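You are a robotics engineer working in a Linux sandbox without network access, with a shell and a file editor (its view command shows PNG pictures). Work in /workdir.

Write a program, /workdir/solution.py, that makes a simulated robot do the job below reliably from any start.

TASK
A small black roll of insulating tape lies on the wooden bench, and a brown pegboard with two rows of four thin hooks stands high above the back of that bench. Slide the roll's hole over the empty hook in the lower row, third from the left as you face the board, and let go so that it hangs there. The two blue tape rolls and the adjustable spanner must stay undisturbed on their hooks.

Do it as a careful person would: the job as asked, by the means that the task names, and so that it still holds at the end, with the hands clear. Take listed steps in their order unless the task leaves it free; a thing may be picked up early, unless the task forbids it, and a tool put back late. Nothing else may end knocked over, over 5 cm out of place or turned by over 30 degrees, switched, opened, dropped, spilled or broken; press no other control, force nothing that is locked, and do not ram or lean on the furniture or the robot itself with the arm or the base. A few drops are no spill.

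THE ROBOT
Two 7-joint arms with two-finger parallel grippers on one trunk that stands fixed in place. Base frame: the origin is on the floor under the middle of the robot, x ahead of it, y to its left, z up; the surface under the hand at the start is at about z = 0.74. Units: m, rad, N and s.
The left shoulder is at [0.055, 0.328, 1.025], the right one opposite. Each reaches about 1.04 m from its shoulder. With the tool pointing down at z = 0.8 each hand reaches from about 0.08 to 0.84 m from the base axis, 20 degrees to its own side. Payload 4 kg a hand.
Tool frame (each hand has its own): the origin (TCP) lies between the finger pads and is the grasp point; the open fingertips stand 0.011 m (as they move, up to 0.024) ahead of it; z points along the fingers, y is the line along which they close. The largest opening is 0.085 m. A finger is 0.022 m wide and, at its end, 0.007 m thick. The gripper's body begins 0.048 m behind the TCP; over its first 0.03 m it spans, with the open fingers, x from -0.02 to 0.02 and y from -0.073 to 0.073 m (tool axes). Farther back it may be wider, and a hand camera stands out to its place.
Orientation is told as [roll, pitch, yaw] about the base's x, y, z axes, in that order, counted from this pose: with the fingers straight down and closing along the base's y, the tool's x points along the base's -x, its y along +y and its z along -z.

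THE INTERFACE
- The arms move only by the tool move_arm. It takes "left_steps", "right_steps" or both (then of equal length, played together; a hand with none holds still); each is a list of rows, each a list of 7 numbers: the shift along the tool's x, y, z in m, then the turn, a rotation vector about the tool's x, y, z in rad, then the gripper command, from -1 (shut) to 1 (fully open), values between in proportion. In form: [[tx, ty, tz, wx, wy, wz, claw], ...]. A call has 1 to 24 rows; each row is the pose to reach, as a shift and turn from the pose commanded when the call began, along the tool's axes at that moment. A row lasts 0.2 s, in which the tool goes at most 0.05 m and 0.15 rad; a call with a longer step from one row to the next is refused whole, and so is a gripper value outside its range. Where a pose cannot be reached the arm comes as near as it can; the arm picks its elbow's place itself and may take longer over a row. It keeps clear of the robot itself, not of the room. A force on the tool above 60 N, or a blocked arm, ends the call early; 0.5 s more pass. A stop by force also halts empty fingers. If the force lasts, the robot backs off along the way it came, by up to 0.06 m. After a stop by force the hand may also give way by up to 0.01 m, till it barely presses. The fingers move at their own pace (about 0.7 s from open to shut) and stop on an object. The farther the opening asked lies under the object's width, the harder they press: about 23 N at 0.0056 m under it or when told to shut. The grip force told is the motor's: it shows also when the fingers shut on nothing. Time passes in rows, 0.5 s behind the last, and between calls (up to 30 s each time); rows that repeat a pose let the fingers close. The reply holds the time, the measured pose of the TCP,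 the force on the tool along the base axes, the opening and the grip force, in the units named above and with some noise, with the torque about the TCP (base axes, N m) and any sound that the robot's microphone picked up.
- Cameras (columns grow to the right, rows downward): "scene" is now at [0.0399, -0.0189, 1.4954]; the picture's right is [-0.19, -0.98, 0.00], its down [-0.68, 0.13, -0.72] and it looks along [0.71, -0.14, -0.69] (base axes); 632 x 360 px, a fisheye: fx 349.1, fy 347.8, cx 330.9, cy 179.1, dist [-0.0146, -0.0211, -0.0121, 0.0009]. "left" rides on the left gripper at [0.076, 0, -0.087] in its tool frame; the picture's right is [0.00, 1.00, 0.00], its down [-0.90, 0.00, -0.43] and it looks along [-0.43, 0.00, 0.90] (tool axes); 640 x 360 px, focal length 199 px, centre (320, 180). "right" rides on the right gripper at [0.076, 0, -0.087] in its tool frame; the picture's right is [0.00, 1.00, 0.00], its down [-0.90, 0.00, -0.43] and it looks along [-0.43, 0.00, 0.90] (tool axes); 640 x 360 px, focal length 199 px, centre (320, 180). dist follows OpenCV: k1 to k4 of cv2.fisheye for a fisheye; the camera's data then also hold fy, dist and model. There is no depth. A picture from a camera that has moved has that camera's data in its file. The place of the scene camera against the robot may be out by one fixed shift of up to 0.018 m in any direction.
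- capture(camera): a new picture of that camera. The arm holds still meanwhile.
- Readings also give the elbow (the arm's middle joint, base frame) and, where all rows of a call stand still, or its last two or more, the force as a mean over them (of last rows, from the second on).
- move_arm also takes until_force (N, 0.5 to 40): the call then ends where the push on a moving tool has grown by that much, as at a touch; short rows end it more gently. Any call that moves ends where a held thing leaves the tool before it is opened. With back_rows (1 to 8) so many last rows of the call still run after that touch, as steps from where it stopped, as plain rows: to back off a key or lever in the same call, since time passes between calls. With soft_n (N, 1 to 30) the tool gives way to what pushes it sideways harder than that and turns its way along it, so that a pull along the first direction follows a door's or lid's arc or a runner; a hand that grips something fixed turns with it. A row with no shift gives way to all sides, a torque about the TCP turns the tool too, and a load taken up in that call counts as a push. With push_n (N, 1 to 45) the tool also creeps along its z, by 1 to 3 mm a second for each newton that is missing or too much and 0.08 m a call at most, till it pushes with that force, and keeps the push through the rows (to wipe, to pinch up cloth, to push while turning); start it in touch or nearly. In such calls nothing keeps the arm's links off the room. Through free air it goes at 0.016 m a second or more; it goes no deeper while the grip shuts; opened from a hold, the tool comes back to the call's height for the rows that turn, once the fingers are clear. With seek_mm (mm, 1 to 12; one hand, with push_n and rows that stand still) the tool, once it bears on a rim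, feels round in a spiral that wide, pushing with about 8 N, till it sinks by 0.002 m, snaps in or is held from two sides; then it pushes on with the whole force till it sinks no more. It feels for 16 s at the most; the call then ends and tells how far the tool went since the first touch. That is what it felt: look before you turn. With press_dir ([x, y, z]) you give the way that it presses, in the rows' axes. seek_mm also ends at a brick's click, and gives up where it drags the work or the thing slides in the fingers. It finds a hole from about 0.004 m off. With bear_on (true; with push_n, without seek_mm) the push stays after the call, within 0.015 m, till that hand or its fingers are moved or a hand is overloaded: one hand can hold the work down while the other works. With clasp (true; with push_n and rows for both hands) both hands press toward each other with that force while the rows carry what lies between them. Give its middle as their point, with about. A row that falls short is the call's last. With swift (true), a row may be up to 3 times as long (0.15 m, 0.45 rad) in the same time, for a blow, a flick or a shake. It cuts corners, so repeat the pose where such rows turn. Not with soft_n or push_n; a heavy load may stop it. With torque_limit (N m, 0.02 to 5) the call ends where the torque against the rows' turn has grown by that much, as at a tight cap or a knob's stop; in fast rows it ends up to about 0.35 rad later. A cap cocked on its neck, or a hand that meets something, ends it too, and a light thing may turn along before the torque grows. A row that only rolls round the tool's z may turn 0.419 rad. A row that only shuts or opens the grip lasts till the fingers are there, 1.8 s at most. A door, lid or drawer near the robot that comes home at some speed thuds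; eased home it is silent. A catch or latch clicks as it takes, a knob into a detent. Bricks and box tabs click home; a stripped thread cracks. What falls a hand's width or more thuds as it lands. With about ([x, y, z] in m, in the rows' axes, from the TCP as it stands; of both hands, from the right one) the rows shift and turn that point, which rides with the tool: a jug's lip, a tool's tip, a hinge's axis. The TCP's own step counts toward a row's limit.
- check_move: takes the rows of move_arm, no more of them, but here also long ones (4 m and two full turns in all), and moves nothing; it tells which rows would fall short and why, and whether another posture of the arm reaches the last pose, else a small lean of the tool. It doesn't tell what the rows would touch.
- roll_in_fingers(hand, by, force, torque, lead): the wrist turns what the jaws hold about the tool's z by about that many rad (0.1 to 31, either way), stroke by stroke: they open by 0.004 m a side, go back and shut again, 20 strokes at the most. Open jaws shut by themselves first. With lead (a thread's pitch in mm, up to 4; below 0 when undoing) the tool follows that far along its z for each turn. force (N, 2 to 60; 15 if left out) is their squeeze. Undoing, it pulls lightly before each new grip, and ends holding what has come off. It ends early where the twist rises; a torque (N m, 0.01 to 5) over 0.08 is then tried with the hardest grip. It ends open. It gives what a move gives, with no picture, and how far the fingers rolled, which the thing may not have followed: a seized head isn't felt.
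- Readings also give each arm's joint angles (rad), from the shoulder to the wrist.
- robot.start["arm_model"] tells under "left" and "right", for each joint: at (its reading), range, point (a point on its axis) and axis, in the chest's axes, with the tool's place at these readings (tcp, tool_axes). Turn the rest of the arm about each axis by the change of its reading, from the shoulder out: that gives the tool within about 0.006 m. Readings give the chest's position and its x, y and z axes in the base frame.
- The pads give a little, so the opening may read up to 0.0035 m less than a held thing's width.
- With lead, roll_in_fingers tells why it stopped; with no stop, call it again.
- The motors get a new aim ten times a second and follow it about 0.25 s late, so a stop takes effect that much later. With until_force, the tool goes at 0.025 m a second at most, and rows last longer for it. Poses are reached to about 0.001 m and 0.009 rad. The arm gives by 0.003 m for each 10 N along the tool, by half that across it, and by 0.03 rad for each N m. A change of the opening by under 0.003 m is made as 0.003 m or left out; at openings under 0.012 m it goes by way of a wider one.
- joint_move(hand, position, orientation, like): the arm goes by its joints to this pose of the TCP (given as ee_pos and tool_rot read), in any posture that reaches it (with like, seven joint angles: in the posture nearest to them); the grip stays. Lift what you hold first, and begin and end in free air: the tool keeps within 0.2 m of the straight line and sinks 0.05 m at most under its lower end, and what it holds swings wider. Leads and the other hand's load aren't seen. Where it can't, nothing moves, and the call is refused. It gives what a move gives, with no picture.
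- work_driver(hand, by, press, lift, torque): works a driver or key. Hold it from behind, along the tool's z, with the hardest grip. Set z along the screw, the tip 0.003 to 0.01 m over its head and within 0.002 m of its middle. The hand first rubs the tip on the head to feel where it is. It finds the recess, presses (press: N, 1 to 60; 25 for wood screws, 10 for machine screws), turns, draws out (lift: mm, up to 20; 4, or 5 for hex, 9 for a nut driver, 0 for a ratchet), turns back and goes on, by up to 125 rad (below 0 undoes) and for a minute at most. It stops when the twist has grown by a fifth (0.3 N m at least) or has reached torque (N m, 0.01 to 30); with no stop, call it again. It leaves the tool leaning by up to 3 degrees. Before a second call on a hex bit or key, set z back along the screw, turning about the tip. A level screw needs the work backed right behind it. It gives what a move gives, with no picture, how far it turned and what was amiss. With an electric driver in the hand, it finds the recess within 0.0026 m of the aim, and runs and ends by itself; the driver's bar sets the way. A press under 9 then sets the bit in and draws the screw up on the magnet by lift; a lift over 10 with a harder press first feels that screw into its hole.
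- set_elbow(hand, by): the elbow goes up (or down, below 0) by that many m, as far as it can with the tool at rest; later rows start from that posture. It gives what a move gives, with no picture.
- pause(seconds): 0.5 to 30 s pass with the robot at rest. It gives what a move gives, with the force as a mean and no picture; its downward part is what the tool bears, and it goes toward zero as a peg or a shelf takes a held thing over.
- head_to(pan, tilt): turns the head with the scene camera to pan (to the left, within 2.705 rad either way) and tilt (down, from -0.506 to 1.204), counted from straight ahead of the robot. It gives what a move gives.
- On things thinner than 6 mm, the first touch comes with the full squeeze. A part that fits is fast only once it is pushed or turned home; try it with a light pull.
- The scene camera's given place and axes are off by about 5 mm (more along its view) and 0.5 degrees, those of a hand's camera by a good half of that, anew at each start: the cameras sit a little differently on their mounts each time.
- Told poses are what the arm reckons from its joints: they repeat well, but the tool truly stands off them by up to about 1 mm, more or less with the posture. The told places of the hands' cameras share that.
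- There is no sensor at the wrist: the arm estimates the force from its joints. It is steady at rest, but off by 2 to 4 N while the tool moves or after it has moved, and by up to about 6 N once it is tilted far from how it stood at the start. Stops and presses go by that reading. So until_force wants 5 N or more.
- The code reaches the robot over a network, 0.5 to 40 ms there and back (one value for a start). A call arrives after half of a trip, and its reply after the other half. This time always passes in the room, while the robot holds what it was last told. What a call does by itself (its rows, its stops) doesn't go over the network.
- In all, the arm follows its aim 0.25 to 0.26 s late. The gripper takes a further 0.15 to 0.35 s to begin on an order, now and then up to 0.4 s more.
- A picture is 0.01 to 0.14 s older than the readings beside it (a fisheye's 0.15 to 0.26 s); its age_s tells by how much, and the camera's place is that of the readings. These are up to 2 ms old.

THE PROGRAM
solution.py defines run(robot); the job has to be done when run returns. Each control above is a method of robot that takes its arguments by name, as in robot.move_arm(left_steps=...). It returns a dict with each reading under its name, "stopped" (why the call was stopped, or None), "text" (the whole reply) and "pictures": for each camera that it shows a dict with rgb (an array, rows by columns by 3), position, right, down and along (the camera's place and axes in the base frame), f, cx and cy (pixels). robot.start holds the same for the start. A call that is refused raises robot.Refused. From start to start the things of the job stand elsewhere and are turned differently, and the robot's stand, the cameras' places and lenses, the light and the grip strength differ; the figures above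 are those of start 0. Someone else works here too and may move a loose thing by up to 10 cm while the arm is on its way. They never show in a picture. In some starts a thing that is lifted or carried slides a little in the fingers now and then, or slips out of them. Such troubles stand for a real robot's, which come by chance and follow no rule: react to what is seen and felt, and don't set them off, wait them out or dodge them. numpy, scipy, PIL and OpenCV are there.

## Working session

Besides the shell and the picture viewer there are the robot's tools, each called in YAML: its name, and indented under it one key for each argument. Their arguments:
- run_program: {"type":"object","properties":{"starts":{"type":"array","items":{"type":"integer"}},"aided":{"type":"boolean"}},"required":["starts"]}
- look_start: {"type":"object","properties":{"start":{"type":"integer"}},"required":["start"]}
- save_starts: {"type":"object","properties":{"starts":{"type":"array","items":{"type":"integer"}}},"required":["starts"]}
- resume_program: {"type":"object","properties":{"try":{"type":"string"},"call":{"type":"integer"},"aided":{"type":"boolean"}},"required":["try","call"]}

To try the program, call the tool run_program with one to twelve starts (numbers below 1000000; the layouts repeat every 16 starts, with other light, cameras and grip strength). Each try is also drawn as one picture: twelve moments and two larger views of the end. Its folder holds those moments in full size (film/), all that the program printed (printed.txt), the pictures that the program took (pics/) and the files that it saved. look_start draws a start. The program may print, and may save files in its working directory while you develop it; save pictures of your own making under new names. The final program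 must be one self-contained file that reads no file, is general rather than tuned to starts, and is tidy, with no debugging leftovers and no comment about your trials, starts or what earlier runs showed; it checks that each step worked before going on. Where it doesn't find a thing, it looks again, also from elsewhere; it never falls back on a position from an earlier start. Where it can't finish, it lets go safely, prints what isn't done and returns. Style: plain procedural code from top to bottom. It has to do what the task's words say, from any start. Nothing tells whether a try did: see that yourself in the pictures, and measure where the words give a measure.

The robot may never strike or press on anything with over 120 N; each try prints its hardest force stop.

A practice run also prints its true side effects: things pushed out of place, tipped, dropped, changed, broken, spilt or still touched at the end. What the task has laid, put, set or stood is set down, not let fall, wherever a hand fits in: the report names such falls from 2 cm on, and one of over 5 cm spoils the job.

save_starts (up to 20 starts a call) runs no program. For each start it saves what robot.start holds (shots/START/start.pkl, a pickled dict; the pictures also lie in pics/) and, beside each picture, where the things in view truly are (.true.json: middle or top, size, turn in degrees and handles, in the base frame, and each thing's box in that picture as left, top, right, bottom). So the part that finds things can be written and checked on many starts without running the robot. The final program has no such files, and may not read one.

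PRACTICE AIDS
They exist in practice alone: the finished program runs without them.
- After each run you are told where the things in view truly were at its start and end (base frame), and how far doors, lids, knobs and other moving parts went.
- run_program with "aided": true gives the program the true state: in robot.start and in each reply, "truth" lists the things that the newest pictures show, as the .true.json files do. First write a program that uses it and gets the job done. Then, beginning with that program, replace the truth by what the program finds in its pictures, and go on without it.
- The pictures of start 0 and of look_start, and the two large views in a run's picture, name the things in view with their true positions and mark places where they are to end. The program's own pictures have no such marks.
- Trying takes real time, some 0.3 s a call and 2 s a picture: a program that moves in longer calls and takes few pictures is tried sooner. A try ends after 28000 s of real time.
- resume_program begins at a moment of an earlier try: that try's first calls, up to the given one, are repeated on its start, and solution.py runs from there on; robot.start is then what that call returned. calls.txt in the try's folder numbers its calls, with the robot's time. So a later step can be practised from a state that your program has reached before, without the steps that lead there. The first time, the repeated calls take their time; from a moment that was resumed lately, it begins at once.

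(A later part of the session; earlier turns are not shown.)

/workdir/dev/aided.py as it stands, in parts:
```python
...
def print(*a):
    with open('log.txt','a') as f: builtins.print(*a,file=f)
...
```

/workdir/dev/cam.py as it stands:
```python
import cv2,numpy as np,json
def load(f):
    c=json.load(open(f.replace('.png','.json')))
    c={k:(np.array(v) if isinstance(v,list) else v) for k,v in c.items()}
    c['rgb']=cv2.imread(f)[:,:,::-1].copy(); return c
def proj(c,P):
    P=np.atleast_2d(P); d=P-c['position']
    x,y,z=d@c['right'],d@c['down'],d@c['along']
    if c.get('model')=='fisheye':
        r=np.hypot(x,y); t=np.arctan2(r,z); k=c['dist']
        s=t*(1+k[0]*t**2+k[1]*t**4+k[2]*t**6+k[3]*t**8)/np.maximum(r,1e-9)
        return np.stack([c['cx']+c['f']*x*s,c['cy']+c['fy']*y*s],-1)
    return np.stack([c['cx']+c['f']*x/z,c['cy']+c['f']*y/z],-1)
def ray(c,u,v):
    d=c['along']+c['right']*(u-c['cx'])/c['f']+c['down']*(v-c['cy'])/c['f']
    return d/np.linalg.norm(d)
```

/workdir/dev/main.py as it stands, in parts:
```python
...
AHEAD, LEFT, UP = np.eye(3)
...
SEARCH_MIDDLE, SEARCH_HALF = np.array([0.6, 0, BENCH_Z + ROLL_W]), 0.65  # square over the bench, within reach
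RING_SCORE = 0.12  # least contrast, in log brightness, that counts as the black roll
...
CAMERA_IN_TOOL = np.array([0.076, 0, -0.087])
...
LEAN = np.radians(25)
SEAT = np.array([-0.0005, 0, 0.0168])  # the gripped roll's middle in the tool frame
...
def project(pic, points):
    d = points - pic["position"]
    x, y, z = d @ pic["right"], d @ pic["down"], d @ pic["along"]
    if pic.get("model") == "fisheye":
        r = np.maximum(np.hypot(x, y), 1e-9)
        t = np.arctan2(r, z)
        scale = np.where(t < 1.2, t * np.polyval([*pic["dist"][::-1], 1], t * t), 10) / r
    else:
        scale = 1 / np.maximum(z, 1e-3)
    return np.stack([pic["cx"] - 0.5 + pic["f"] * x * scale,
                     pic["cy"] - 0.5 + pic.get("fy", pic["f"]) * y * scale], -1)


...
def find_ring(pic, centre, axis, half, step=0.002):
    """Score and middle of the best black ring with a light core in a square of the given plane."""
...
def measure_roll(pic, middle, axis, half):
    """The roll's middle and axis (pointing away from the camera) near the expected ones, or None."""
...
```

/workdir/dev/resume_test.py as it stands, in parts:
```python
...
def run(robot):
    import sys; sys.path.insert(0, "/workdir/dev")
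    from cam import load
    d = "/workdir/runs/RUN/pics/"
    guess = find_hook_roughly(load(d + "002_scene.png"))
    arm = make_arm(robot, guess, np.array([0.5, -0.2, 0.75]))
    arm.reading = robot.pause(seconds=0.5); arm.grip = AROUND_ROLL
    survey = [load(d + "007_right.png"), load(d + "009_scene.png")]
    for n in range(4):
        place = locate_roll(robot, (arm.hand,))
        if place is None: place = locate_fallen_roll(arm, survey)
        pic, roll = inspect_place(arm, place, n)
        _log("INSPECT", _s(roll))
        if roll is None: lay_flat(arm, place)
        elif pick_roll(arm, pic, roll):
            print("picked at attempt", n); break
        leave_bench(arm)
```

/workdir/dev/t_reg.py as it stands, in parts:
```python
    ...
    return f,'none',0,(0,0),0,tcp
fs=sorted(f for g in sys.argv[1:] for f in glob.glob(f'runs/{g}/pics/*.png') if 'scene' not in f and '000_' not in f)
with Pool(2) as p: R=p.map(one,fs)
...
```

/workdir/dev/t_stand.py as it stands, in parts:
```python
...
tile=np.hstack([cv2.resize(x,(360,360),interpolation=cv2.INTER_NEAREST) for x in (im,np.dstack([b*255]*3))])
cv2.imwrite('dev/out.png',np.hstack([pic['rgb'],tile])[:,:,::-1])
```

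run_program:
  starts: [404,405,406,407,408,409,410,411,412,413,414,415]

```text
start 404: the program ran to its end; ended at 79 s after 56 calls; force stops 0; side effects: none; picture: runs/021_start404/film.png
truly, at the start (base frame, m): insulating tape middle [0.596, -0.159, 0.749], turned 165.0 degrees; bottom third pegboard hook top [0.964, -0.064, 1.426], turned -90.0 degrees; masking tape middle [0.974, -0.064, 1.542], turned 80.0 degrees; masking tape middle [0.974, 0.164, 1.389], turned 79.0 degrees; adjustable spanner middle [0.984, -0.32, 1.328], turned -175.0 degrees; ground jumper middle [0.422, -0.344, 0.748], turned -89.0 degrees; ground jumper middle [0.422, -0.297, 0.748], turned -88.0 degrees; ground jumper middle [0.422, -0.391, 0.748], turned -92.0 degrees; ground jumper middle [0.422, -0.25, 0.748], turned -93.0 degrees; battery pack middle [0.54, 0.28, 0.773], turned -84.0 degrees; spanner middle [0.522, -0.44, 0.744], turned 8.0 degrees; battery pack middle [0.55, 0.165, 0.773], turned -97.0 degrees; tag press lever middle [0.796, 0.451, 1.076], turned to -0.0 degrees (shut 0.0, open 70.0)
truly, at the end (base frame, m): insulating tape middle [0.968, -0.064, 1.409], turned -98.0 degrees; bottom third pegboard hook top [0.964, -0.064, 1.426], turned -90.0 degrees; masking tape middle [0.974, -0.064, 1.542], turned 80.0 degrees; masking tape middle [0.974, 0.164, 1.389], turned 79.0 degrees; adjustable spanner middle [0.984, -0.32, 1.328], turned -175.0 degrees; lug crimper lever middle [0.796, -0.179, 1.076], turned to -0.0 degrees (shut 0.0, open 70.0); lug crimper ram middle [0.8, -0.11, 0.97], slid to -0.0 (shut 0.0, open 0.057); battery pack middle [0.54, 0.28, 0.773], turned -84.0 degrees; insulating tape middle [0.979, -0.318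, 1.561], turned 80.0 degrees; battery pack middle [0.55, 0.165, 0.773], turned -97.0 degrees; tag press lever middle [0.796, 0.451, 1.076], turned to -0.0 degrees (shut 0.0, open 70.0)
truly, parts that move: tag press lever turns from 0 (shut) to 70 (open) degrees: -0 at the start, -0 to -0 on the way, -0 at the end; lug crimper lever turns from 0 (shut) to 70 (open) degrees: -0 at the start, -0 to -0 on the way, -0 at the end; lug crimper ram slides from 0 (shut) to 57 (open) mm: -0 at the start, -0 to -0 on the way, -0 at the end; cordless screwdriver trigger slides from 0 (shut) to 4 (open) mm: -0 at the start, -0 to -0 on the way, -0 at the end; depth test block left screw slides from 0 (shut) to 18 (open) mm: 0 at the start, 0 to 0 on the way, 0 at the end; cordless screwdriver direction switch turns from 0 (shut) to 50 (open) degrees: -0 at the start, -0 to -0 on the way, -0 at the end; depth test block middle screw slides from 0 (shut) to 18 (open) mm: 0 at the start, 0 to 0 on the way, 0 at the end
Done: the roll hangs on the third hook of the lower row.

start 405: the program ran to its end; ended at 80 s after 56 calls; force stops 0; side effects: none; picture: runs/021_start405/film.png
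truly, at the start (base frame, m): insulating tape middle [0.511, -0.104, 0.749], turned 100.0 degrees; bottom third pegboard hook top [0.964, -0.064, 1.426], turned -90.0 degrees; masking tape middle [0.974, -0.064, 1.542], turned 80.0 degrees; masking tape middle [0.974, 0.164, 1.389], turned 79.0 degrees; adjustable spanner middle [0.984, -0.32, 1.328], turned -175.0 degrees; ground jumper middle [0.426, -0.344, 0.748], turned -89.0 degrees; ground jumper middle [0.426, -0.297, 0.748], turned -88.0 degrees; ground jumper middle [0.426, -0.391, 0.748], turned -92.0 degrees; ground jumper middle [0.426, -0.25, 0.748], turned -93.0 degrees; battery pack middle [0.54, 0.28, 0.773], turned -84.0 degrees; spanner middle [0.526, -0.44, 0.744], turned 8.0 degrees; battery pack middle [0.55, 0.165, 0.773], turned -97.0 degrees; tag press lever middle [0.796, 0.451, 1.076], turned to -0.0 degrees (shut 0.0, open 70.0)
truly, at the end (base frame, m): insulating tape middle [0.966, -0.065, 1.409], turned 89.0 degrees; bottom third pegboard hook top [0.964, -0.064, 1.426], turned -90.0 degrees; masking tape middle [0.974, -0.064, 1.542], turned 80.0 degrees; masking tape middle [0.974, 0.164, 1.389], turned 79.0 degrees; adjustable spanner middle [0.984, -0.32, 1.328], turned -175.0 degrees; lug crimper lever middle [0.796, -0.179, 1.076], turned to -0.0 degrees (shut 0.0, open 70.0); lug crimper ram middle [0.8, -0.11, 0.97], slid to -0.0 (shut 0.0, open 0.057); battery pack middle [0.54, 0.28, 0.773], turned -84.0 degrees; insulating tape middle [0.979, -0.318, 1.561], turned 80.0 degrees; battery pack middle [0.55, 0.165, 0.773], turned -97.0 degrees; tag press lever middle [0.796, 0.451, 1.076], turned to -0.0 degrees (shut 0.0, open 70.0)
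truly, parts that move: tag press lever turns from 0 (shut) to 70 (open) degrees: -0 at the start, -0 to -0 on the way, -0 at the end; lug crimper lever turns from 0 (shut) to 70 (open) degrees: -0 at the start, -0 to -0 on the way, -0 at the end; lug crimper ram slides from 0 (shut) to 57 (open) mm: -0 at the start, -0 to -0 on the way, -0 at the end; cordless screwdriver trigger slides from 0 (shut) to 4 (open) mm: -0 at the start, -0 to -0 on the way, -0 at the end; cordless screwdriver direction switch turns from 0 (shut) to 50 (open) degrees: -0 at the start, -0 to -0 on the way, -0 at the end
Done: the roll hangs on the third hook of the lower row.

start 406: the program ran to its end; ended at 77 s after 56 calls; force stops 0; side effects: none; picture: runs/021_start406/film.png
truly, at the start (base frame, m): insulating tape middle [0.523, -0.122, 0.749], turned -76.0 degrees; bottom third pegboard hook top [0.964, -0.064, 1.426], turned -90.0 degrees; masking tape middle [0.974, -0.064, 1.542], turned 80.0 degrees; masking tape middle [0.974, 0.164, 1.389], turned 79.0 degrees; adjustable spanner middle [0.984, -0.32, 1.328], turned -175.0 degrees; ground jumper middle [0.444, -0.344, 0.748], turned -89.0 degrees; ground jumper middle [0.444, -0.297, 0.748], turned -88.0 degrees; ground jumper middle [0.444, -0.391, 0.748], turned -92.0 degrees; ground jumper middle [0.444, -0.25, 0.748], turned -93.0 degrees; battery pack middle [0.54, 0.28, 0.773], turned -84.0 degrees; battery pack middle [0.55, 0.165, 0.773], turned -97.0 degrees; spanner middle [0.544, -0.44, 0.744], turned 8.0 degrees; tag press lever middle [0.796, 0.451, 1.076], turned to -0.0 degrees (shut 0.0, open 70.0)
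truly, at the end (base frame, m): insulating tape middle [0.968, -0.064, 1.409], turned -90.0 degrees; bottom third pegboard hook top [0.964, -0.064, 1.426], turned -90.0 degrees; masking tape middle [0.974, -0.064, 1.542], turned 80.0 degrees; masking tape middle [0.974, 0.164, 1.389], turned 79.0 degrees; adjustable spanner middle [0.984, -0.32, 1.328], turned -175.0 degrees; lug crimper lever middle [0.796, -0.179, 1.076], turned to -0.0 degrees (shut 0.0, open 70.0); lug crimper ram middle [0.8, -0.11, 0.97], slid to -0.0 (shut 0.0, open 0.057); battery pack middle [0.54, 0.28, 0.773], turned -84.0 degrees; insulating tape middle [0.979, -0.318, 1.561], turned 80.0 degrees; battery pack middle [0.55, 0.165, 0.773], turned -97.0 degrees; tag press lever middle [0.796, 0.451, 1.076], turned to -0.0 degrees (shut 0.0, open 70.0)
truly, parts that move: tag press lever turns from 0 (shut) to 70 (open) degrees: -0 at the start, -0 to -0 on the way, -0 at the end; lug crimper lever turns from 0 (shut) to 70 (open) degrees: -0 at the start, -0 to -0 on the way, -0 at the end; lug crimper ram slides from 0 (shut) to 57 (open) mm: -0 at the start, -0 to -0 on the way, -0 at the end; cordless screwdriver trigger slides from 0 (shut) to 4 (open) mm: -0 at the start, -0 to -0 on the way, -0 at the end; cordless screwdriver direction switch turns from 0 (shut) to 50 (open) degrees: -0 at the start, -0 to -0 on the way, -0 at the end
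Done: the roll hangs on the third hook of the lower row.

start 407: the program ran to its end; ended at 80 s after 56 calls; force stops 0; side effects: none; picture: runs/021_start407/film.png
truly, at the start (base frame, m): insulating tape middle [0.555, -0.088, 0.749], turned -104.0 degrees; bottom third pegboard hook top [0.964, -0.014, 1.426], turned -90.0 degrees; masking tape middle [0.974, -0.014, 1.542], turned 80.0 degrees; masking tape middle [0.974, 0.214, 1.389], turned 79.0 degrees; adjustable spanner middle [0.984, -0.27, 1.328], turned -175.0 degrees; battery pack middle [0.54, 0.33, 0.773], turned -84.0 degrees; ground jumper middle [0.533, -0.341, 0.748], turned -92.0 degrees; ground jumper middle [0.533, -0.294, 0.748], turned -89.0 degrees; battery pack middle [0.55, 0.215, 0.773], turned -97.0 degrees; ground jumper middle [0.533, -0.247, 0.748], turned -88.0 degrees; ground jumper middle [0.533, -0.2, 0.748], turned -93.0 degrees
truly, at the end (base frame, m): insulating tape middle [0.967, -0.014, 1.409], turned -87.0 degrees; bottom third pegboard hook top [0.964, -0.014, 1.426], turned -90.0 degrees; masking tape middle [0.974, -0.014, 1.542], turned 80.0 degrees; masking tape middle [0.974, 0.214, 1.389], turned 79.0 degrees; adjustable spanner middle [0.984, -0.27, 1.328], turned -175.0 degrees; lug crimper lever middle [0.796, -0.129, 1.076], turned to -0.0 degrees (shut 0.0, open 70.0); lug crimper ram middle [0.8, -0.06, 0.97], slid to -0.0 (shut 0.0, open 0.057); battery pack middle [0.54, 0.33, 0.773], turned -84.0 degrees; battery pack middle [0.55, 0.215, 0.773], turned -97.0 degrees; insulating tape middle [0.979, -0.268, 1.561], turned 80.0 degrees
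truly, parts that move: lug crimper lever turns from 0 (shut) to 70 (open) degrees: -0 at the start, -0 to -0 on the way, -0 at the end; lug crimper ram slides from 0 (shut) to 57 (open) mm: -0 at the start, -0 to -0 on the way, -0 at the end; cordless screwdriver trigger slides from 0 (shut) to 4 (open) mm: -0 at the start, -0 to -0 on the way, -0 at the end; cordless screwdriver direction switch turns from 0 (shut) to 50 (open) degrees: -0 at the start, -0 to -0 on the way, -0 at the end
Done: the roll hangs on the third hook of the lower row.

start 408: the program ran to its end; ended at 109 s after 68 calls; force stops 0; side effects: none; picture: runs/021_start408/film.png
truly, at the start (base frame, m): insulating tape middle [0.56, -0.095, 0.749], turned -43.0 degrees; bottom third pegboard hook top [0.964, 0.036, 1.426], turned -90.0 degrees; masking tape middle [0.974, 0.036, 1.542], turned 80.0 degrees; masking tape middle [0.974, 0.264, 1.389], turned 79.0 degrees; adjustable spanner middle [0.984, -0.22, 1.328], turned -175.0 degrees; battery pack middle [0.54, 0.38, 0.773], turned -84.0 degrees; battery pack middle [0.55, 0.265, 0.773], turned -97.0 degrees; ground jumper middle [0.57, -0.323, 0.748], turned -92.0 degrees; ground jumper middle [0.57, -0.276, 0.748], turned -89.0 degrees; ground jumper middle [0.57, -0.229, 0.748], turned -88.0 degrees
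truly, at the end (base frame, m): insulating tape middle [0.967, 0.036, 1.409], turned -87.0 degrees; bottom third pegboard hook top [0.964, 0.036, 1.426], turned -90.0 degrees; masking tape middle [0.974, 0.036, 1.542], turned 80.0 degrees; masking tape middle [0.974, 0.264, 1.389], turned 79.0 degrees; adjustable spanner middle [0.984, -0.22, 1.328], turned -175.0 degrees; lug crimper lever middle [0.796, -0.079, 1.076], turned to -0.0 degrees (shut 0.0, open 70.0); lug crimper ram middle [0.8, -0.01, 0.97], slid to -0.0 (shut 0.0, open 0.057); ground jumper middle [0.57, -0.323, 0.748], turned -92.0 degrees; ground jumper middle [0.57, -0.276, 0.748], turned -89.0 degrees; ground jumper middle [0.57, -0.229, 0.748], turned -88.0 degrees
truly, parts that move: cordless screwdriver trigger slides from 0 (shut) to 4 (open) mm: -0 at the start, -0 to -0 on the way, -0 at the end; lug crimper ram slides from 0 (shut) to 57 (open) mm: -0 at the start, -0 to -0 on the way, -0 at the end; lug crimper lever turns from 0 (shut) to 70 (open) degrees: -0 at the start, -0 to -0 on the way, -0 at the end; cordless screwdriver direction switch turns from 0 (shut) to 50 (open) degrees: -0 at the start, -0 to -0 on the way, -0 at the end
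Starting over: the roll is no longer where it was seen.
Done: the roll hangs on the third hook of the lower row.

start 409: the program ran to its end; ended at 80 s after 56 calls; force stops 0; side effects: none; picture: runs/021_start409/film.png
truly, at the start (base frame, m): insulating tape middle [0.717, -0.211, 0.749], turned -47.0 degrees; bottom third pegboard hook top [0.964, -0.014, 1.426], turned -90.0 degrees; masking tape middle [0.974, -0.014, 1.542], turned 80.0 degrees; masking tape middle [0.974, 0.214, 1.389], turned 79.0 degrees; adjustable spanner middle [0.984, -0.27, 1.328], turned -175.0 degrees; battery pack middle [0.54, 0.33, 0.773], turned -84.0 degrees; battery pack middle [0.55, 0.215, 0.773], turned -97.0 degrees; ground jumper middle [0.57, -0.305, 0.748], turned -92.0 degrees; ground jumper middle [0.57, -0.258, 0.748], turned -89.0 degrees; ground jumper middle [0.57, -0.211, 0.748], turned -88.0 degrees
truly, at the end (base frame, m): insulating tape middle [0.966, -0.015, 1.409], turned -88.0 degrees; bottom third pegboard hook top [0.964, -0.014, 1.426], turned -90.0 degrees; masking tape middle [0.974, -0.014, 1.542], turned 80.0 degrees; masking tape middle [0.974, 0.214, 1.389], turned 79.0 degrees; adjustable spanner middle [0.984, -0.27, 1.328], turned -175.0 degrees; lug crimper lever middle [0.796, -0.129, 1.076], turned to -0.0 degrees (shut 0.0, open 70.0); lug crimper ram middle [0.8, -0.06, 0.97], slid to -0.0 (shut 0.0, open 0.057); battery pack middle [0.54, 0.33, 0.773], turned -84.0 degrees; insulating tape middle [0.979, -0.268, 1.561], turned 80.0 degrees; battery pack middle [0.55, 0.215, 0.773], turned -97.0 degrees
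truly, parts that move: lug crimper lever turns from 0 (shut) to 70 (open) degrees: -0 at the start, -0 to -0 on the way, -0 at the end; lug crimper ram slides from 0 (shut) to 57 (open) mm: -0 at the start, -0 to -0 on the way, -0 at the end; cordless screwdriver trigger slides from 0 (shut) to 4 (open) mm: -0 at the start, -0 to -0 on the way, -0 at the end; depth test block left screw slides from 0 (shut) to 18 (open) mm: 0 at the start, 0 to 0 on the way, 0 at the end; depth test block middle screw slides from 0 (shut) to 18 (open) mm: 0 at the start, 0 to 0 on the way, 0 at the end; depth test block right screw slides from 0 (shut) to 18 (open) mm: 0 at the start, 0 to 0 on the way, 0 at the end; cordless screwdriver direction switch turns from 0 (shut) to 50 (open) degrees: -0 at the start, -0 to -0 on the way, -0 at the end
Done: the roll hangs on the third hook of the lower row.

start 410: the program ran to its end; ended at 105 s after 70 calls; force stops 0; side effects: none; picture: runs/021_start410/film.png
truly, at the start (base frame, m): insulating tape middle [0.588, -0.069, 0.749], turned -109.0 degrees; bottom third pegboard hook top [0.964, -0.014, 1.426], turned -90.0 degrees; masking tape middle [0.974, -0.014, 1.542], turned 80.0 degrees; masking tape middle [0.974, 0.214, 1.389], turned 79.0 degrees; adjustable spanner middle [0.984, -0.27, 1.328], turned -175.0 degrees; battery pack middle [0.54, 0.33, 0.773], turned -84.0 degrees; ground jumper middle [0.514, -0.341, 0.748], turned -92.0 degrees; ground jumper middle [0.514, -0.294, 0.748], turned -89.0 degrees; ground jumper middle [0.514, -0.247, 0.748], turned -88.0 degrees; battery pack middle [0.55, 0.215, 0.773], turned -97.0 degrees; ground jumper middle [0.514, -0.2, 0.748], turned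 -93.0 degrees
truly, at the end (base frame, m): insulating tape middle [0.969, -0.014, 1.409], turned -90.0 degrees; bottom third pegboard hook top [0.964, -0.014, 1.426], turned -90.0 degrees; masking tape middle [0.974, -0.014, 1.542], turned 80.0 degrees; masking tape middle [0.974, 0.214, 1.389], turned 79.0 degrees; adjustable spanner middle [0.984, -0.27, 1.328], turned -175.0 degrees; lug crimper lever middle [0.796, -0.129, 1.076], turned to -0.0 degrees (shut 0.0, open 70.0); lug crimper ram middle [0.8, -0.06, 0.97], slid to -0.0 (shut 0.0, open 0.057); battery pack middle [0.54, 0.33, 0.773], turned -84.0 degrees; insulating tape middle [0.979, -0.268, 1.561], turned 80.0 degrees; battery pack middle [0.55, 0.215, 0.773], turned -97.0 degrees
truly, parts that move: lug crimper lever turns from 0 (shut) to 70 (open) degrees: -0 at the start, -0 to -0 on the way, -0 at the end; lug crimper ram slides from 0 (shut) to 57 (open) mm: -0 at the start, -0 to -0 on the way, -0 at the end; cordless screwdriver trigger slides from 0 (shut) to 4 (open) mm: -0 at the start, -0 to -0 on the way, -0 at the end; depth test block left screw slides from 0 (shut) to 18 (open) mm: 0 at the start, 0 to 0 on the way, 0 at the end; cordless screwdriver direction switch turns from 0 (shut) to 50 (open) degrees: -0 at the start, -0 to -0 on the way, -0 at the end; depth test block middle screw slides from 0 (shut) to 18 (open) mm: 0 at the start, 0 to 0 on the way, 0 at the end
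Starting over: the roll slipped out while it was lifted.
Done: the roll hangs on the third hook of the lower row.

start 411: the program ran to its end; ended at 109 s after 70 calls; force stops 0; side effects: none; picture: runs/021_start411/film.png
truly, at the start (base frame, m): insulating tape middle [0.501, -0.18, 0.749], turned 86.0 degrees; bottom third pegboard hook top [0.964, -0.064, 1.426], turned -90.0 degrees; masking tape middle [0.974, -0.064, 1.542], turned 80.0 degrees; masking tape middle [0.974, 0.164, 1.389], turned 79.0 degrees; adjustable spanner middle [0.984, -0.32, 1.328], turned -175.0 degrees; battery pack middle [0.54, 0.28, 0.773], turned -84.0 degrees; ground jumper middle [0.518, -0.344, 0.748], turned -89.0 degrees; ground jumper middle [0.518, -0.297, 0.748], turned -88.0 degrees; ground jumper middle [0.518, -0.391, 0.748], turned -92.0 degrees; ground jumper middle [0.518, -0.25, 0.748], turned -93.0 degrees; battery pack middle [0.55, 0.165, 0.773], turned -97.0 degrees; tag press lever middle [0.796, 0.451, 1.076], turned to -0.0 degrees (shut 0.0, open 70.0)
truly, at the end (base frame, m): insulating tape middle [0.968, -0.064, 1.409], turned 88.0 degrees; bottom third pegboard hook top [0.964, -0.064, 1.426], turned -90.0 degrees; masking tape middle [0.974, -0.064, 1.542], turned 80.0 degrees; masking tape middle [0.974, 0.164, 1.389], turned 79.0 degrees; adjustable spanner middle [0.984, -0.32, 1.328], turned -175.0 degrees; lug crimper lever middle [0.796, -0.179, 1.076], turned to -0.0 degrees (shut 0.0, open 70.0); lug crimper ram middle [0.8, -0.11, 0.97], slid to -0.0 (shut 0.0, open 0.057); battery pack middle [0.54, 0.28, 0.773], turned -84.0 degrees; insulating tape middle [0.979, -0.318, 1.561], turned 80.0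 degrees; battery pack middle [0.55, 0.165, 0.773], turned -97.0 degrees; tag press lever middle [0.796, 0.451, 1.076], turned to -0.0 degrees (shut 0.0, open 70.0)
truly, parts that move: tag press lever turns from 0 (shut) to 70 (open) degrees: -0 at the start, -0 to -0 on the way, -0 at the end; lug crimper lever turns from 0 (shut) to 70 (open) degrees: -0 at the start, -0 to -0 on the way, -0 at the end; lug crimper ram slides from 0 (shut) to 57 (open) mm: -0 at the start, -0 to -0 on the way, -0 at the end; cordless screwdriver trigger slides from 0 (shut) to 4 (open) mm: -0 at the start, -0 to -0 on the way, -0 at the end; cordless screwdriver direction switch turns from 0 (shut) to 50 (open) degrees: -0 at the start, -0 to -0 on the way, -0 at the end
Starting over: the roll slipped out while it was lifted.
Done: the roll hangs on the third hook of the lower row.

start 412: the program ran to its end; ended at 135 s after 87 calls; force stops 0; side effects: none; picture: runs/021_start412/film.png
truly, at the start (base frame, m): insulating tape middle [0.595, -0.185, 0.749], turned 35.0 degrees; bottom third pegboard hook top [0.964, -0.064, 1.426], turned -90.0 degrees; masking tape middle [0.974, -0.064, 1.542], turned 80.0 degrees; masking tape middle [0.974, 0.164, 1.389], turned 79.0 degrees; adjustable spanner middle [0.984, -0.32, 1.328], turned -175.0 degrees; ground jumper middle [0.414, -0.344, 0.748], turned -89.0 degrees; ground jumper middle [0.414, -0.297, 0.748], turned -88.0 degrees; ground jumper middle [0.414, -0.391, 0.748], turned -92.0 degrees; ground jumper middle [0.414, -0.25, 0.748], turned -93.0 degrees; battery pack middle [0.54, 0.28, 0.773], turned -84.0 degrees; spanner middle [0.514, -0.44, 0.744], turned 8.0 degrees; battery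 pack middle [0.55, 0.165, 0.773], turned -97.0 degrees; tag press lever middle [0.796, 0.451, 1.076], turned to -0.0 degrees (shut 0.0, open 70.0)
truly, at the end (base frame, m): insulating tape middle [0.967, -0.064, 1.409], turned 80.0 degrees; bottom third pegboard hook top [0.964, -0.064, 1.426], turned -90.0 degrees; masking tape middle [0.974, -0.064, 1.542], turned 80.0 degrees; masking tape middle [0.974, 0.164, 1.389], turned 79.0 degrees; adjustable spanner middle [0.984, -0.32, 1.328], turned -175.0 degrees; lug crimper lever middle [0.796, -0.179, 1.076], turned to -0.0 degrees (shut 0.0, open 70.0); lug crimper ram middle [0.8, -0.11, 0.97], slid to -0.0 (shut 0.0, open 0.057); battery pack middle [0.54, 0.28, 0.773], turned -84.0 degrees; insulating tape middle [0.979, -0.318, 1.561], turned 80.0 degrees; battery pack middle [0.55, 0.165, 0.773], turned -97.0 degrees; tag press lever middle [0.796, 0.451, 1.076], turned to -0.0 degrees (shut 0.0, open 70.0)
truly, parts that move: tag press lever turns from 0 (shut) to 70 (open) degrees: -0 at the start, -0 to -0 on the way, -0 at the end; lug crimper lever turns from 0 (shut) to 70 (open) degrees: -0 at the start, -0 to -0 on the way, -0 at the end; lug crimper ram slides from 0 (shut) to 57 (open) mm: -0 at the start, -0 to -0 on the way, -0 at the end; cordless screwdriver trigger slides from 0 (shut) to 4 (open) mm: -0 at the start, -0 to -0 on the way, -0 at the end; depth test block left screw slides from 0 (shut) to 18 (open) mm: 0 at the start, 0 to 0 on the way, 0 at the end; depth test block middle screw slides from 0 (shut) to 18 (open) mm: 0 at the start, 0 to 0 on the way, 0 at the end; cordless screwdriver direction switch turns from 0 (shut) to 50 (open) degrees: -0 at the start, -0 to -0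 on the way, -0 at the end; depth test block right screw slides from 0 (shut) to 18 (open) mm: 0 at the start, 0 to 0 on the way, 0 at the end
Starting over: the roll slipped out while it was carried.
Starting over: the roll slipped out while it was lifted.
Done: the roll hangs on the third hook of the lower row.

start 413: the program ran to its end; ended at 80 s after 56 calls; force stops 0; side effects: none; picture: runs/021_start413/film.png
truly, at the start (base frame, m): insulating tape middle [0.554, -0.152, 0.749], turned 171.0 degrees; bottom third pegboard hook top [0.964, -0.064, 1.426], turned -90.0 degrees; masking tape middle [0.974, -0.064, 1.542], turned 80.0 degrees; masking tape middle [0.974, 0.164, 1.389], turned 79.0 degrees; adjustable spanner middle [0.984, -0.32, 1.328], turned -175.0 degrees; battery pack middle [0.54, 0.28, 0.773], turned -84.0 degrees; ground jumper middle [0.528, -0.344, 0.748], turned -89.0 degrees; ground jumper middle [0.528, -0.297, 0.748], turned -88.0 degrees; ground jumper middle [0.528, -0.391, 0.748], turned -92.0 degrees; ground jumper middle [0.528, -0.25, 0.748], turned -93.0 degrees; battery pack middle [0.55, 0.165, 0.773], turned -97.0 degrees; tag press lever middle [0.796, 0.451, 1.076], turned to -0.0 degrees (shut 0.0, open 70.0)
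truly, at the end (base frame, m): insulating tape middle [0.969, -0.064, 1.409], turned -98.0 degrees; bottom third pegboard hook top [0.964, -0.064, 1.426], turned -90.0 degrees; masking tape middle [0.974, -0.064, 1.542], turned 80.0 degrees; masking tape middle [0.974, 0.164, 1.389], turned 79.0 degrees; adjustable spanner middle [0.984, -0.32, 1.328], turned -175.0 degrees; lug crimper lever middle [0.796, -0.179, 1.076], turned to -0.0 degrees (shut 0.0, open 70.0); lug crimper ram middle [0.8, -0.11, 0.97], slid to -0.0 (shut 0.0, open 0.057); battery pack middle [0.54, 0.28, 0.773], turned -84.0 degrees; insulating tape middle [0.979, -0.318, 1.561], turned 80.0 degrees; battery pack middle [0.55, 0.165, 0.773], turned -97.0 degrees; tag press lever middle [0.796, 0.451, 1.076], turned to -0.0 degrees (shut 0.0, open 70.0)
truly, parts that move: tag press lever turns from 0 (shut) to 70 (open) degrees: -0 at the start, -0 to -0 on the way, -0 at the end; lug crimper lever turns from 0 (shut) to 70 (open) degrees: -0 at the start, -0 to -0 on the way, -0 at the end; lug crimper ram slides from 0 (shut) to 57 (open) mm: -0 at the start, -0 to -0 on the way, -0 at the end; cordless screwdriver trigger slides from 0 (shut) to 4 (open) mm: -0 at the start, -0 to -0 on the way, -0 at the end; cordless screwdriver direction switch turns from 0 (shut) to 50 (open) degrees: -0 at the start, -0 to -0 on the way, -0 at the end
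Done: the roll hangs on the third hook of the lower row.

start 414: the program ran to its end; ended at 80 s after 56 calls; force stops 0; side effects: none; picture: runs/021_start414/film.png
truly, at the start (base frame, m): insulating tape middle [0.482, -0.111, 0.749], turned -151.0 degrees; bottom third pegboard hook top [0.964, -0.014, 1.426], turned -90.0 degrees; masking tape middle [0.974, -0.014, 1.542], turned 80.0 degrees; masking tape middle [0.974, 0.214, 1.389], turned 79.0 degrees; adjustable spanner middle [0.984, -0.27, 1.328], turned -175.0 degrees; battery pack middle [0.54, 0.33, 0.773], turned -84.0 degrees; battery pack middle [0.55, 0.215, 0.773], turned -97.0 degrees; ground jumper middle [0.57, -0.327, 0.748], turned -89.0 degrees; ground jumper middle [0.57, -0.374, 0.748], turned -92.0 degrees; ground jumper middle [0.57, -0.28, 0.748], turned -88.0 degrees; ground jumper middle [0.57, -0.233, 0.748], turned -93.0 degrees
truly, at the end (base frame, m): insulating tape middle [0.968, -0.014, 1.409], turned -91.0 degrees; bottom third pegboard hook top [0.964, -0.014, 1.426], turned -90.0 degrees; masking tape middle [0.974, -0.014, 1.542], turned 80.0 degrees; masking tape middle [0.974, 0.214, 1.389], turned 79.0 degrees; adjustable spanner middle [0.984, -0.27, 1.328], turned -175.0 degrees; lug crimper lever middle [0.796, -0.129, 1.076], turned to -0.0 degrees (shut 0.0, open 70.0); lug crimper ram middle [0.8, -0.06, 0.97], slid to -0.0 (shut 0.0, open 0.057); battery pack middle [0.54, 0.33, 0.773], turned -84.0 degrees; battery pack middle [0.55, 0.215, 0.773], turned -97.0 degrees; insulating tape middle [0.979, -0.268, 1.561], turned 80.0 degrees
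truly, parts that move: lug crimper lever turns from 0 (shut) to 70 (open) degrees: -0 at the start, -0 to -0 on the way, -0 at the end; lug crimper ram slides from 0 (shut) to 57 (open) mm: -0 at the start, -0 to -0 on the way, -0 at the end; cordless screwdriver trigger slides from 0 (shut) to 4 (open) mm: -0 at the start, -0 to -0 on the way, -0 at the end; cordless screwdriver direction switch turns from 0 (shut) to 50 (open) degrees: -0 at the start, -0 to -0 on the way, -0 at the end
Done: the roll hangs on the third hook of the lower row.

start 415: the program ran to its end; ended at 99 s after 67 calls; force stops 0; side effects: none; picture: runs/021_start415/film.png
truly, at the start (base frame, m): insulating tape middle [0.481, -0.1, 0.749], turned -84.0 degrees; bottom third pegboard hook top [0.964, -0.014, 1.426], turned -90.0 degrees; masking tape middle [0.974, -0.014, 1.542], turned 80.0 degrees; masking tape middle [0.974, 0.214, 1.389], turned 79.0 degrees; adjustable spanner middle [0.984, -0.27, 1.328], turned -175.0 degrees; battery pack middle [0.54, 0.33, 0.773], turned -84.0 degrees; ground jumper middle [0.532, -0.341, 0.748], turned -92.0 degrees; ground jumper middle [0.532, -0.294, 0.748], turned -89.0 degrees; battery pack middle [0.55, 0.215, 0.773], turned -97.0 degrees; ground jumper middle [0.532, -0.247, 0.748], turned -88.0 degrees; ground jumper middle [0.532, -0.2, 0.748], turned -93.0 degrees
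truly, at the end (base frame, m): insulating tape middle [0.969, -0.014, 1.409], turned -88.0 degrees; bottom third pegboard hook top [0.964, -0.014, 1.426], turned -90.0 degrees; masking tape middle [0.974, -0.014, 1.542], turned 80.0 degrees; masking tape middle [0.974, 0.214, 1.389], turned 79.0 degrees; adjustable spanner middle [0.984, -0.27, 1.328], turned -175.0 degrees; lug crimper lever middle [0.796, -0.129, 1.076], turned to -0.0 degrees (shut 0.0, open 70.0); lug crimper ram middle [0.8, -0.06, 0.97], slid to -0.0 (shut 0.0, open 0.057); battery pack middle [0.54, 0.33, 0.773], turned -84.0 degrees; insulating tape middle [0.979, -0.268, 1.561], turned 80.0 degrees; battery pack middle [0.55, 0.215, 0.773], turned -97.0 degrees
truly, parts that move: lug crimper lever turns from 0 (shut) to 70 (open) degrees: -0 at the start, -0 to -0 on the way, -0 at the end; lug crimper ram slides from 0 (shut) to 57 (open) mm: -0 at the start, -0 to -0 on the way, -0 at the end; cordless screwdriver trigger slides from 0 (shut) to 4 (open) mm: -0 at the start, -0 to -0 on the way, -0 at the end; cordless screwdriver direction switch turns from 0 (shut) to 50 (open) degrees: -0 at the start, -0 to -0 on the way, -0 at the end
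Starting over: the roll is no longer where it was seen.
Done: the roll hangs on the third hook of the lower row.
```

```bash
cd /workdir && cat > dev/t_final.py <<'EOF'
import sys,glob; sys.path.insert(0,'dev')
from main import *
from cam import load
tiles=[]
C=np.array([[0,1,0],[-0.902,0,-0.431],[-0.431,0,0.902]]).T  # camera axes in the tool frame
for run in sorted(glob.glob('runs/021_*')):
    fs=sorted(f for f in glob.glob(run+'/pics/*.png') if not f.endswith('scene.png') and '/000_' not in f)
    im=cv2.resize(load(fs[-1])['rgb'][20:300,120:520],(320,224),interpolation=cv2.INTER_AREA).copy()
    cv2.putText(im,run[-3:],(4,18),0,0.6,(255,255,0),2); tiles.append(im)
    seats,bench=[],[]
    for f in fs[:-1]:
        p=load(f); axes=np.column_stack([p['right'],p['down'],p['along']])@C.T; tcp=p['position']-axes@CAMERA_IN_TOOL
        if abs(tcp[2]-1.065)<0.005 and axes[2,2]<-0.8:
            s,face=find_ring(p,SEARCH_MIDDLE,UP,SEARCH_HALF); bench.append(face[:2].round(2).tolist() if s>RING_SCORE else None)
        elif tcp[2]>0.85:
            r=measure_roll(p,tcp+axes@SEAT,axes@[-np.sin(LEAN),0,np.cos(LEAN)],0.02)
            if r and np.linalg.norm(r.middle-tcp-axes@SEAT)<0.025: seats.append(axes.T@(r.middle-tcp)*1000)
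    seats=np.array(seats)
    print(run[-3:],'slide mm %.1f'%np.linalg.norm(seats-seats[0],axis=1).max(),'n',len(seats),'bench',bench[1:])
cv2.imwrite('dev/out.png',np.vstack([np.hstack(tiles[i:i+4]) for i in (0,4,8)])[:,:,::-1])
EOF
python3 dev/t_final.py; md5sum solution.py; grep -nE "open\(|import |truth|start[0-9]|runs/|#" solution.py | grep -v "^[0-9]*:# ---"
```

```text
404 slide mm 4.6 n 8 bench [[0.6, -0.16]]
405 slide mm 0.3 n 8 bench [[0.51, -0.1]]
406 slide mm 0.3 n 8 bench [[0.53, -0.12]]
407 slide mm 2.5 n 8 bench [[0.55, -0.09]]
408 slide mm 0.8 n 8 bench [[0.56, -0.1], [0.55, -0.03]]
409 slide mm 0.2 n 8 bench [[0.71, -0.21]]
410 slide mm 1.2 n 8 bench [[0.59, -0.07], [0.59, -0.07]]
411 slide mm 6.0 n 8 bench [[0.51, -0.17], [0.51, -0.17]]
412 slide mm 7.8 n 9 bench [[0.6, -0.18], [0.57, -0.18], [0.57, -0.19]]
413 slide mm 0.4 n 8 bench [[0.55, -0.15]]
414 slide mm 1.1 n 8 bench [[0.48, -0.11]]
415 slide mm 0.3 n 8 bench [[0.48, -0.1], [0.55, -0.1]]
d532fe60548931ab62ec53284df260aa  solution.py
6:from types import SimpleNamespace
8:import cv2
9:import numpy as np
10:from scipy.optimize import least_squares
11:from scipy.spatial.transform import Rotation
17:SEARCH_MIDDLE, SEARCH_HALF = np.array([0.6, 0, BENCH_Z + ROLL_W]), 0.65  # square over the bench, within reach
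18:RING_SCORE = 0.12  # least contrast, in log brightness, that counts as the black roll
20:# The hook's wire, from the bend under its tip, with x toward the board.
25:# Way of the roll's middle in the same axes: before the tip, over it, along the shank, at rest.
33:WRIST_NEAREST, WRIST_FARTHEST = 0.27, 0.72  # from the shoulder
36:SEAT = np.array([-0.0005, 0, 0.0168])  # the gripped roll's middle in the tool frame
251:        clear &= spokes @ (pic["position"] - face) < ROLL_R  # elsewhere the roll's wall shows behind the edge
265:    x = np.r_[face, 0, 0, 0]  # the near face's middle, its tilt, and how far blur narrows the black
516:        sight = roll.middle - pic["position"]  # flat on the bench, whose height fixes the distance
540:    if roll is None:  # it may be propped on something
```

View /workdir/dev/out.png

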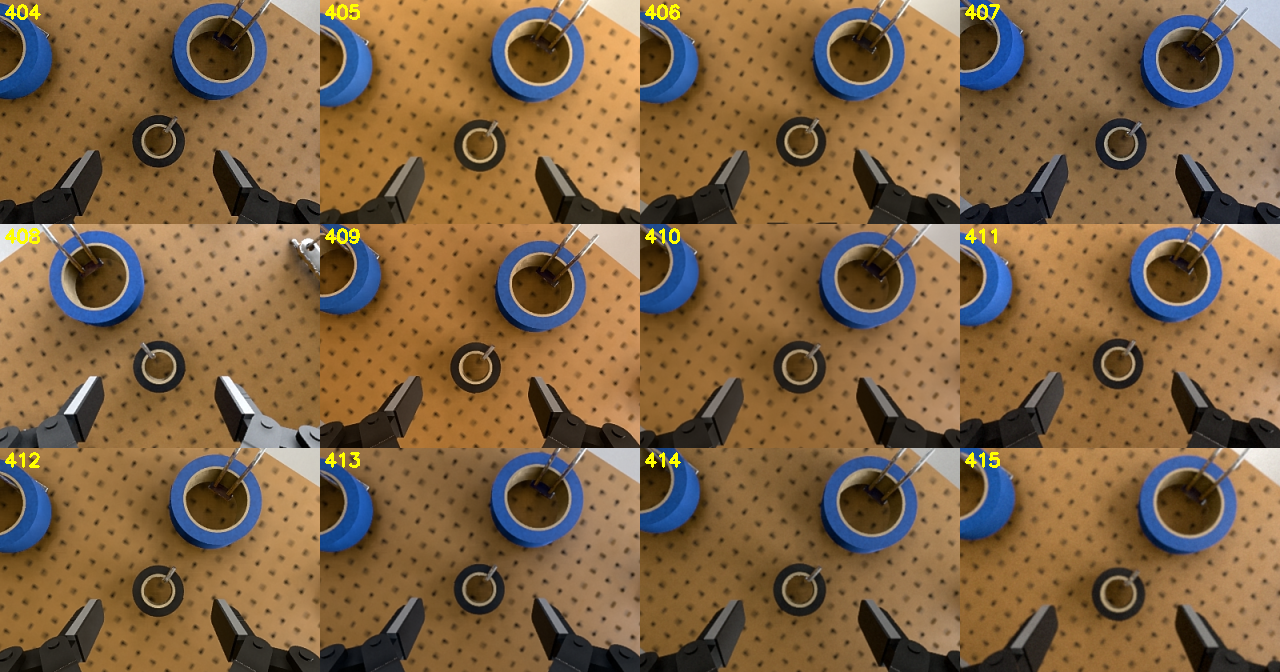

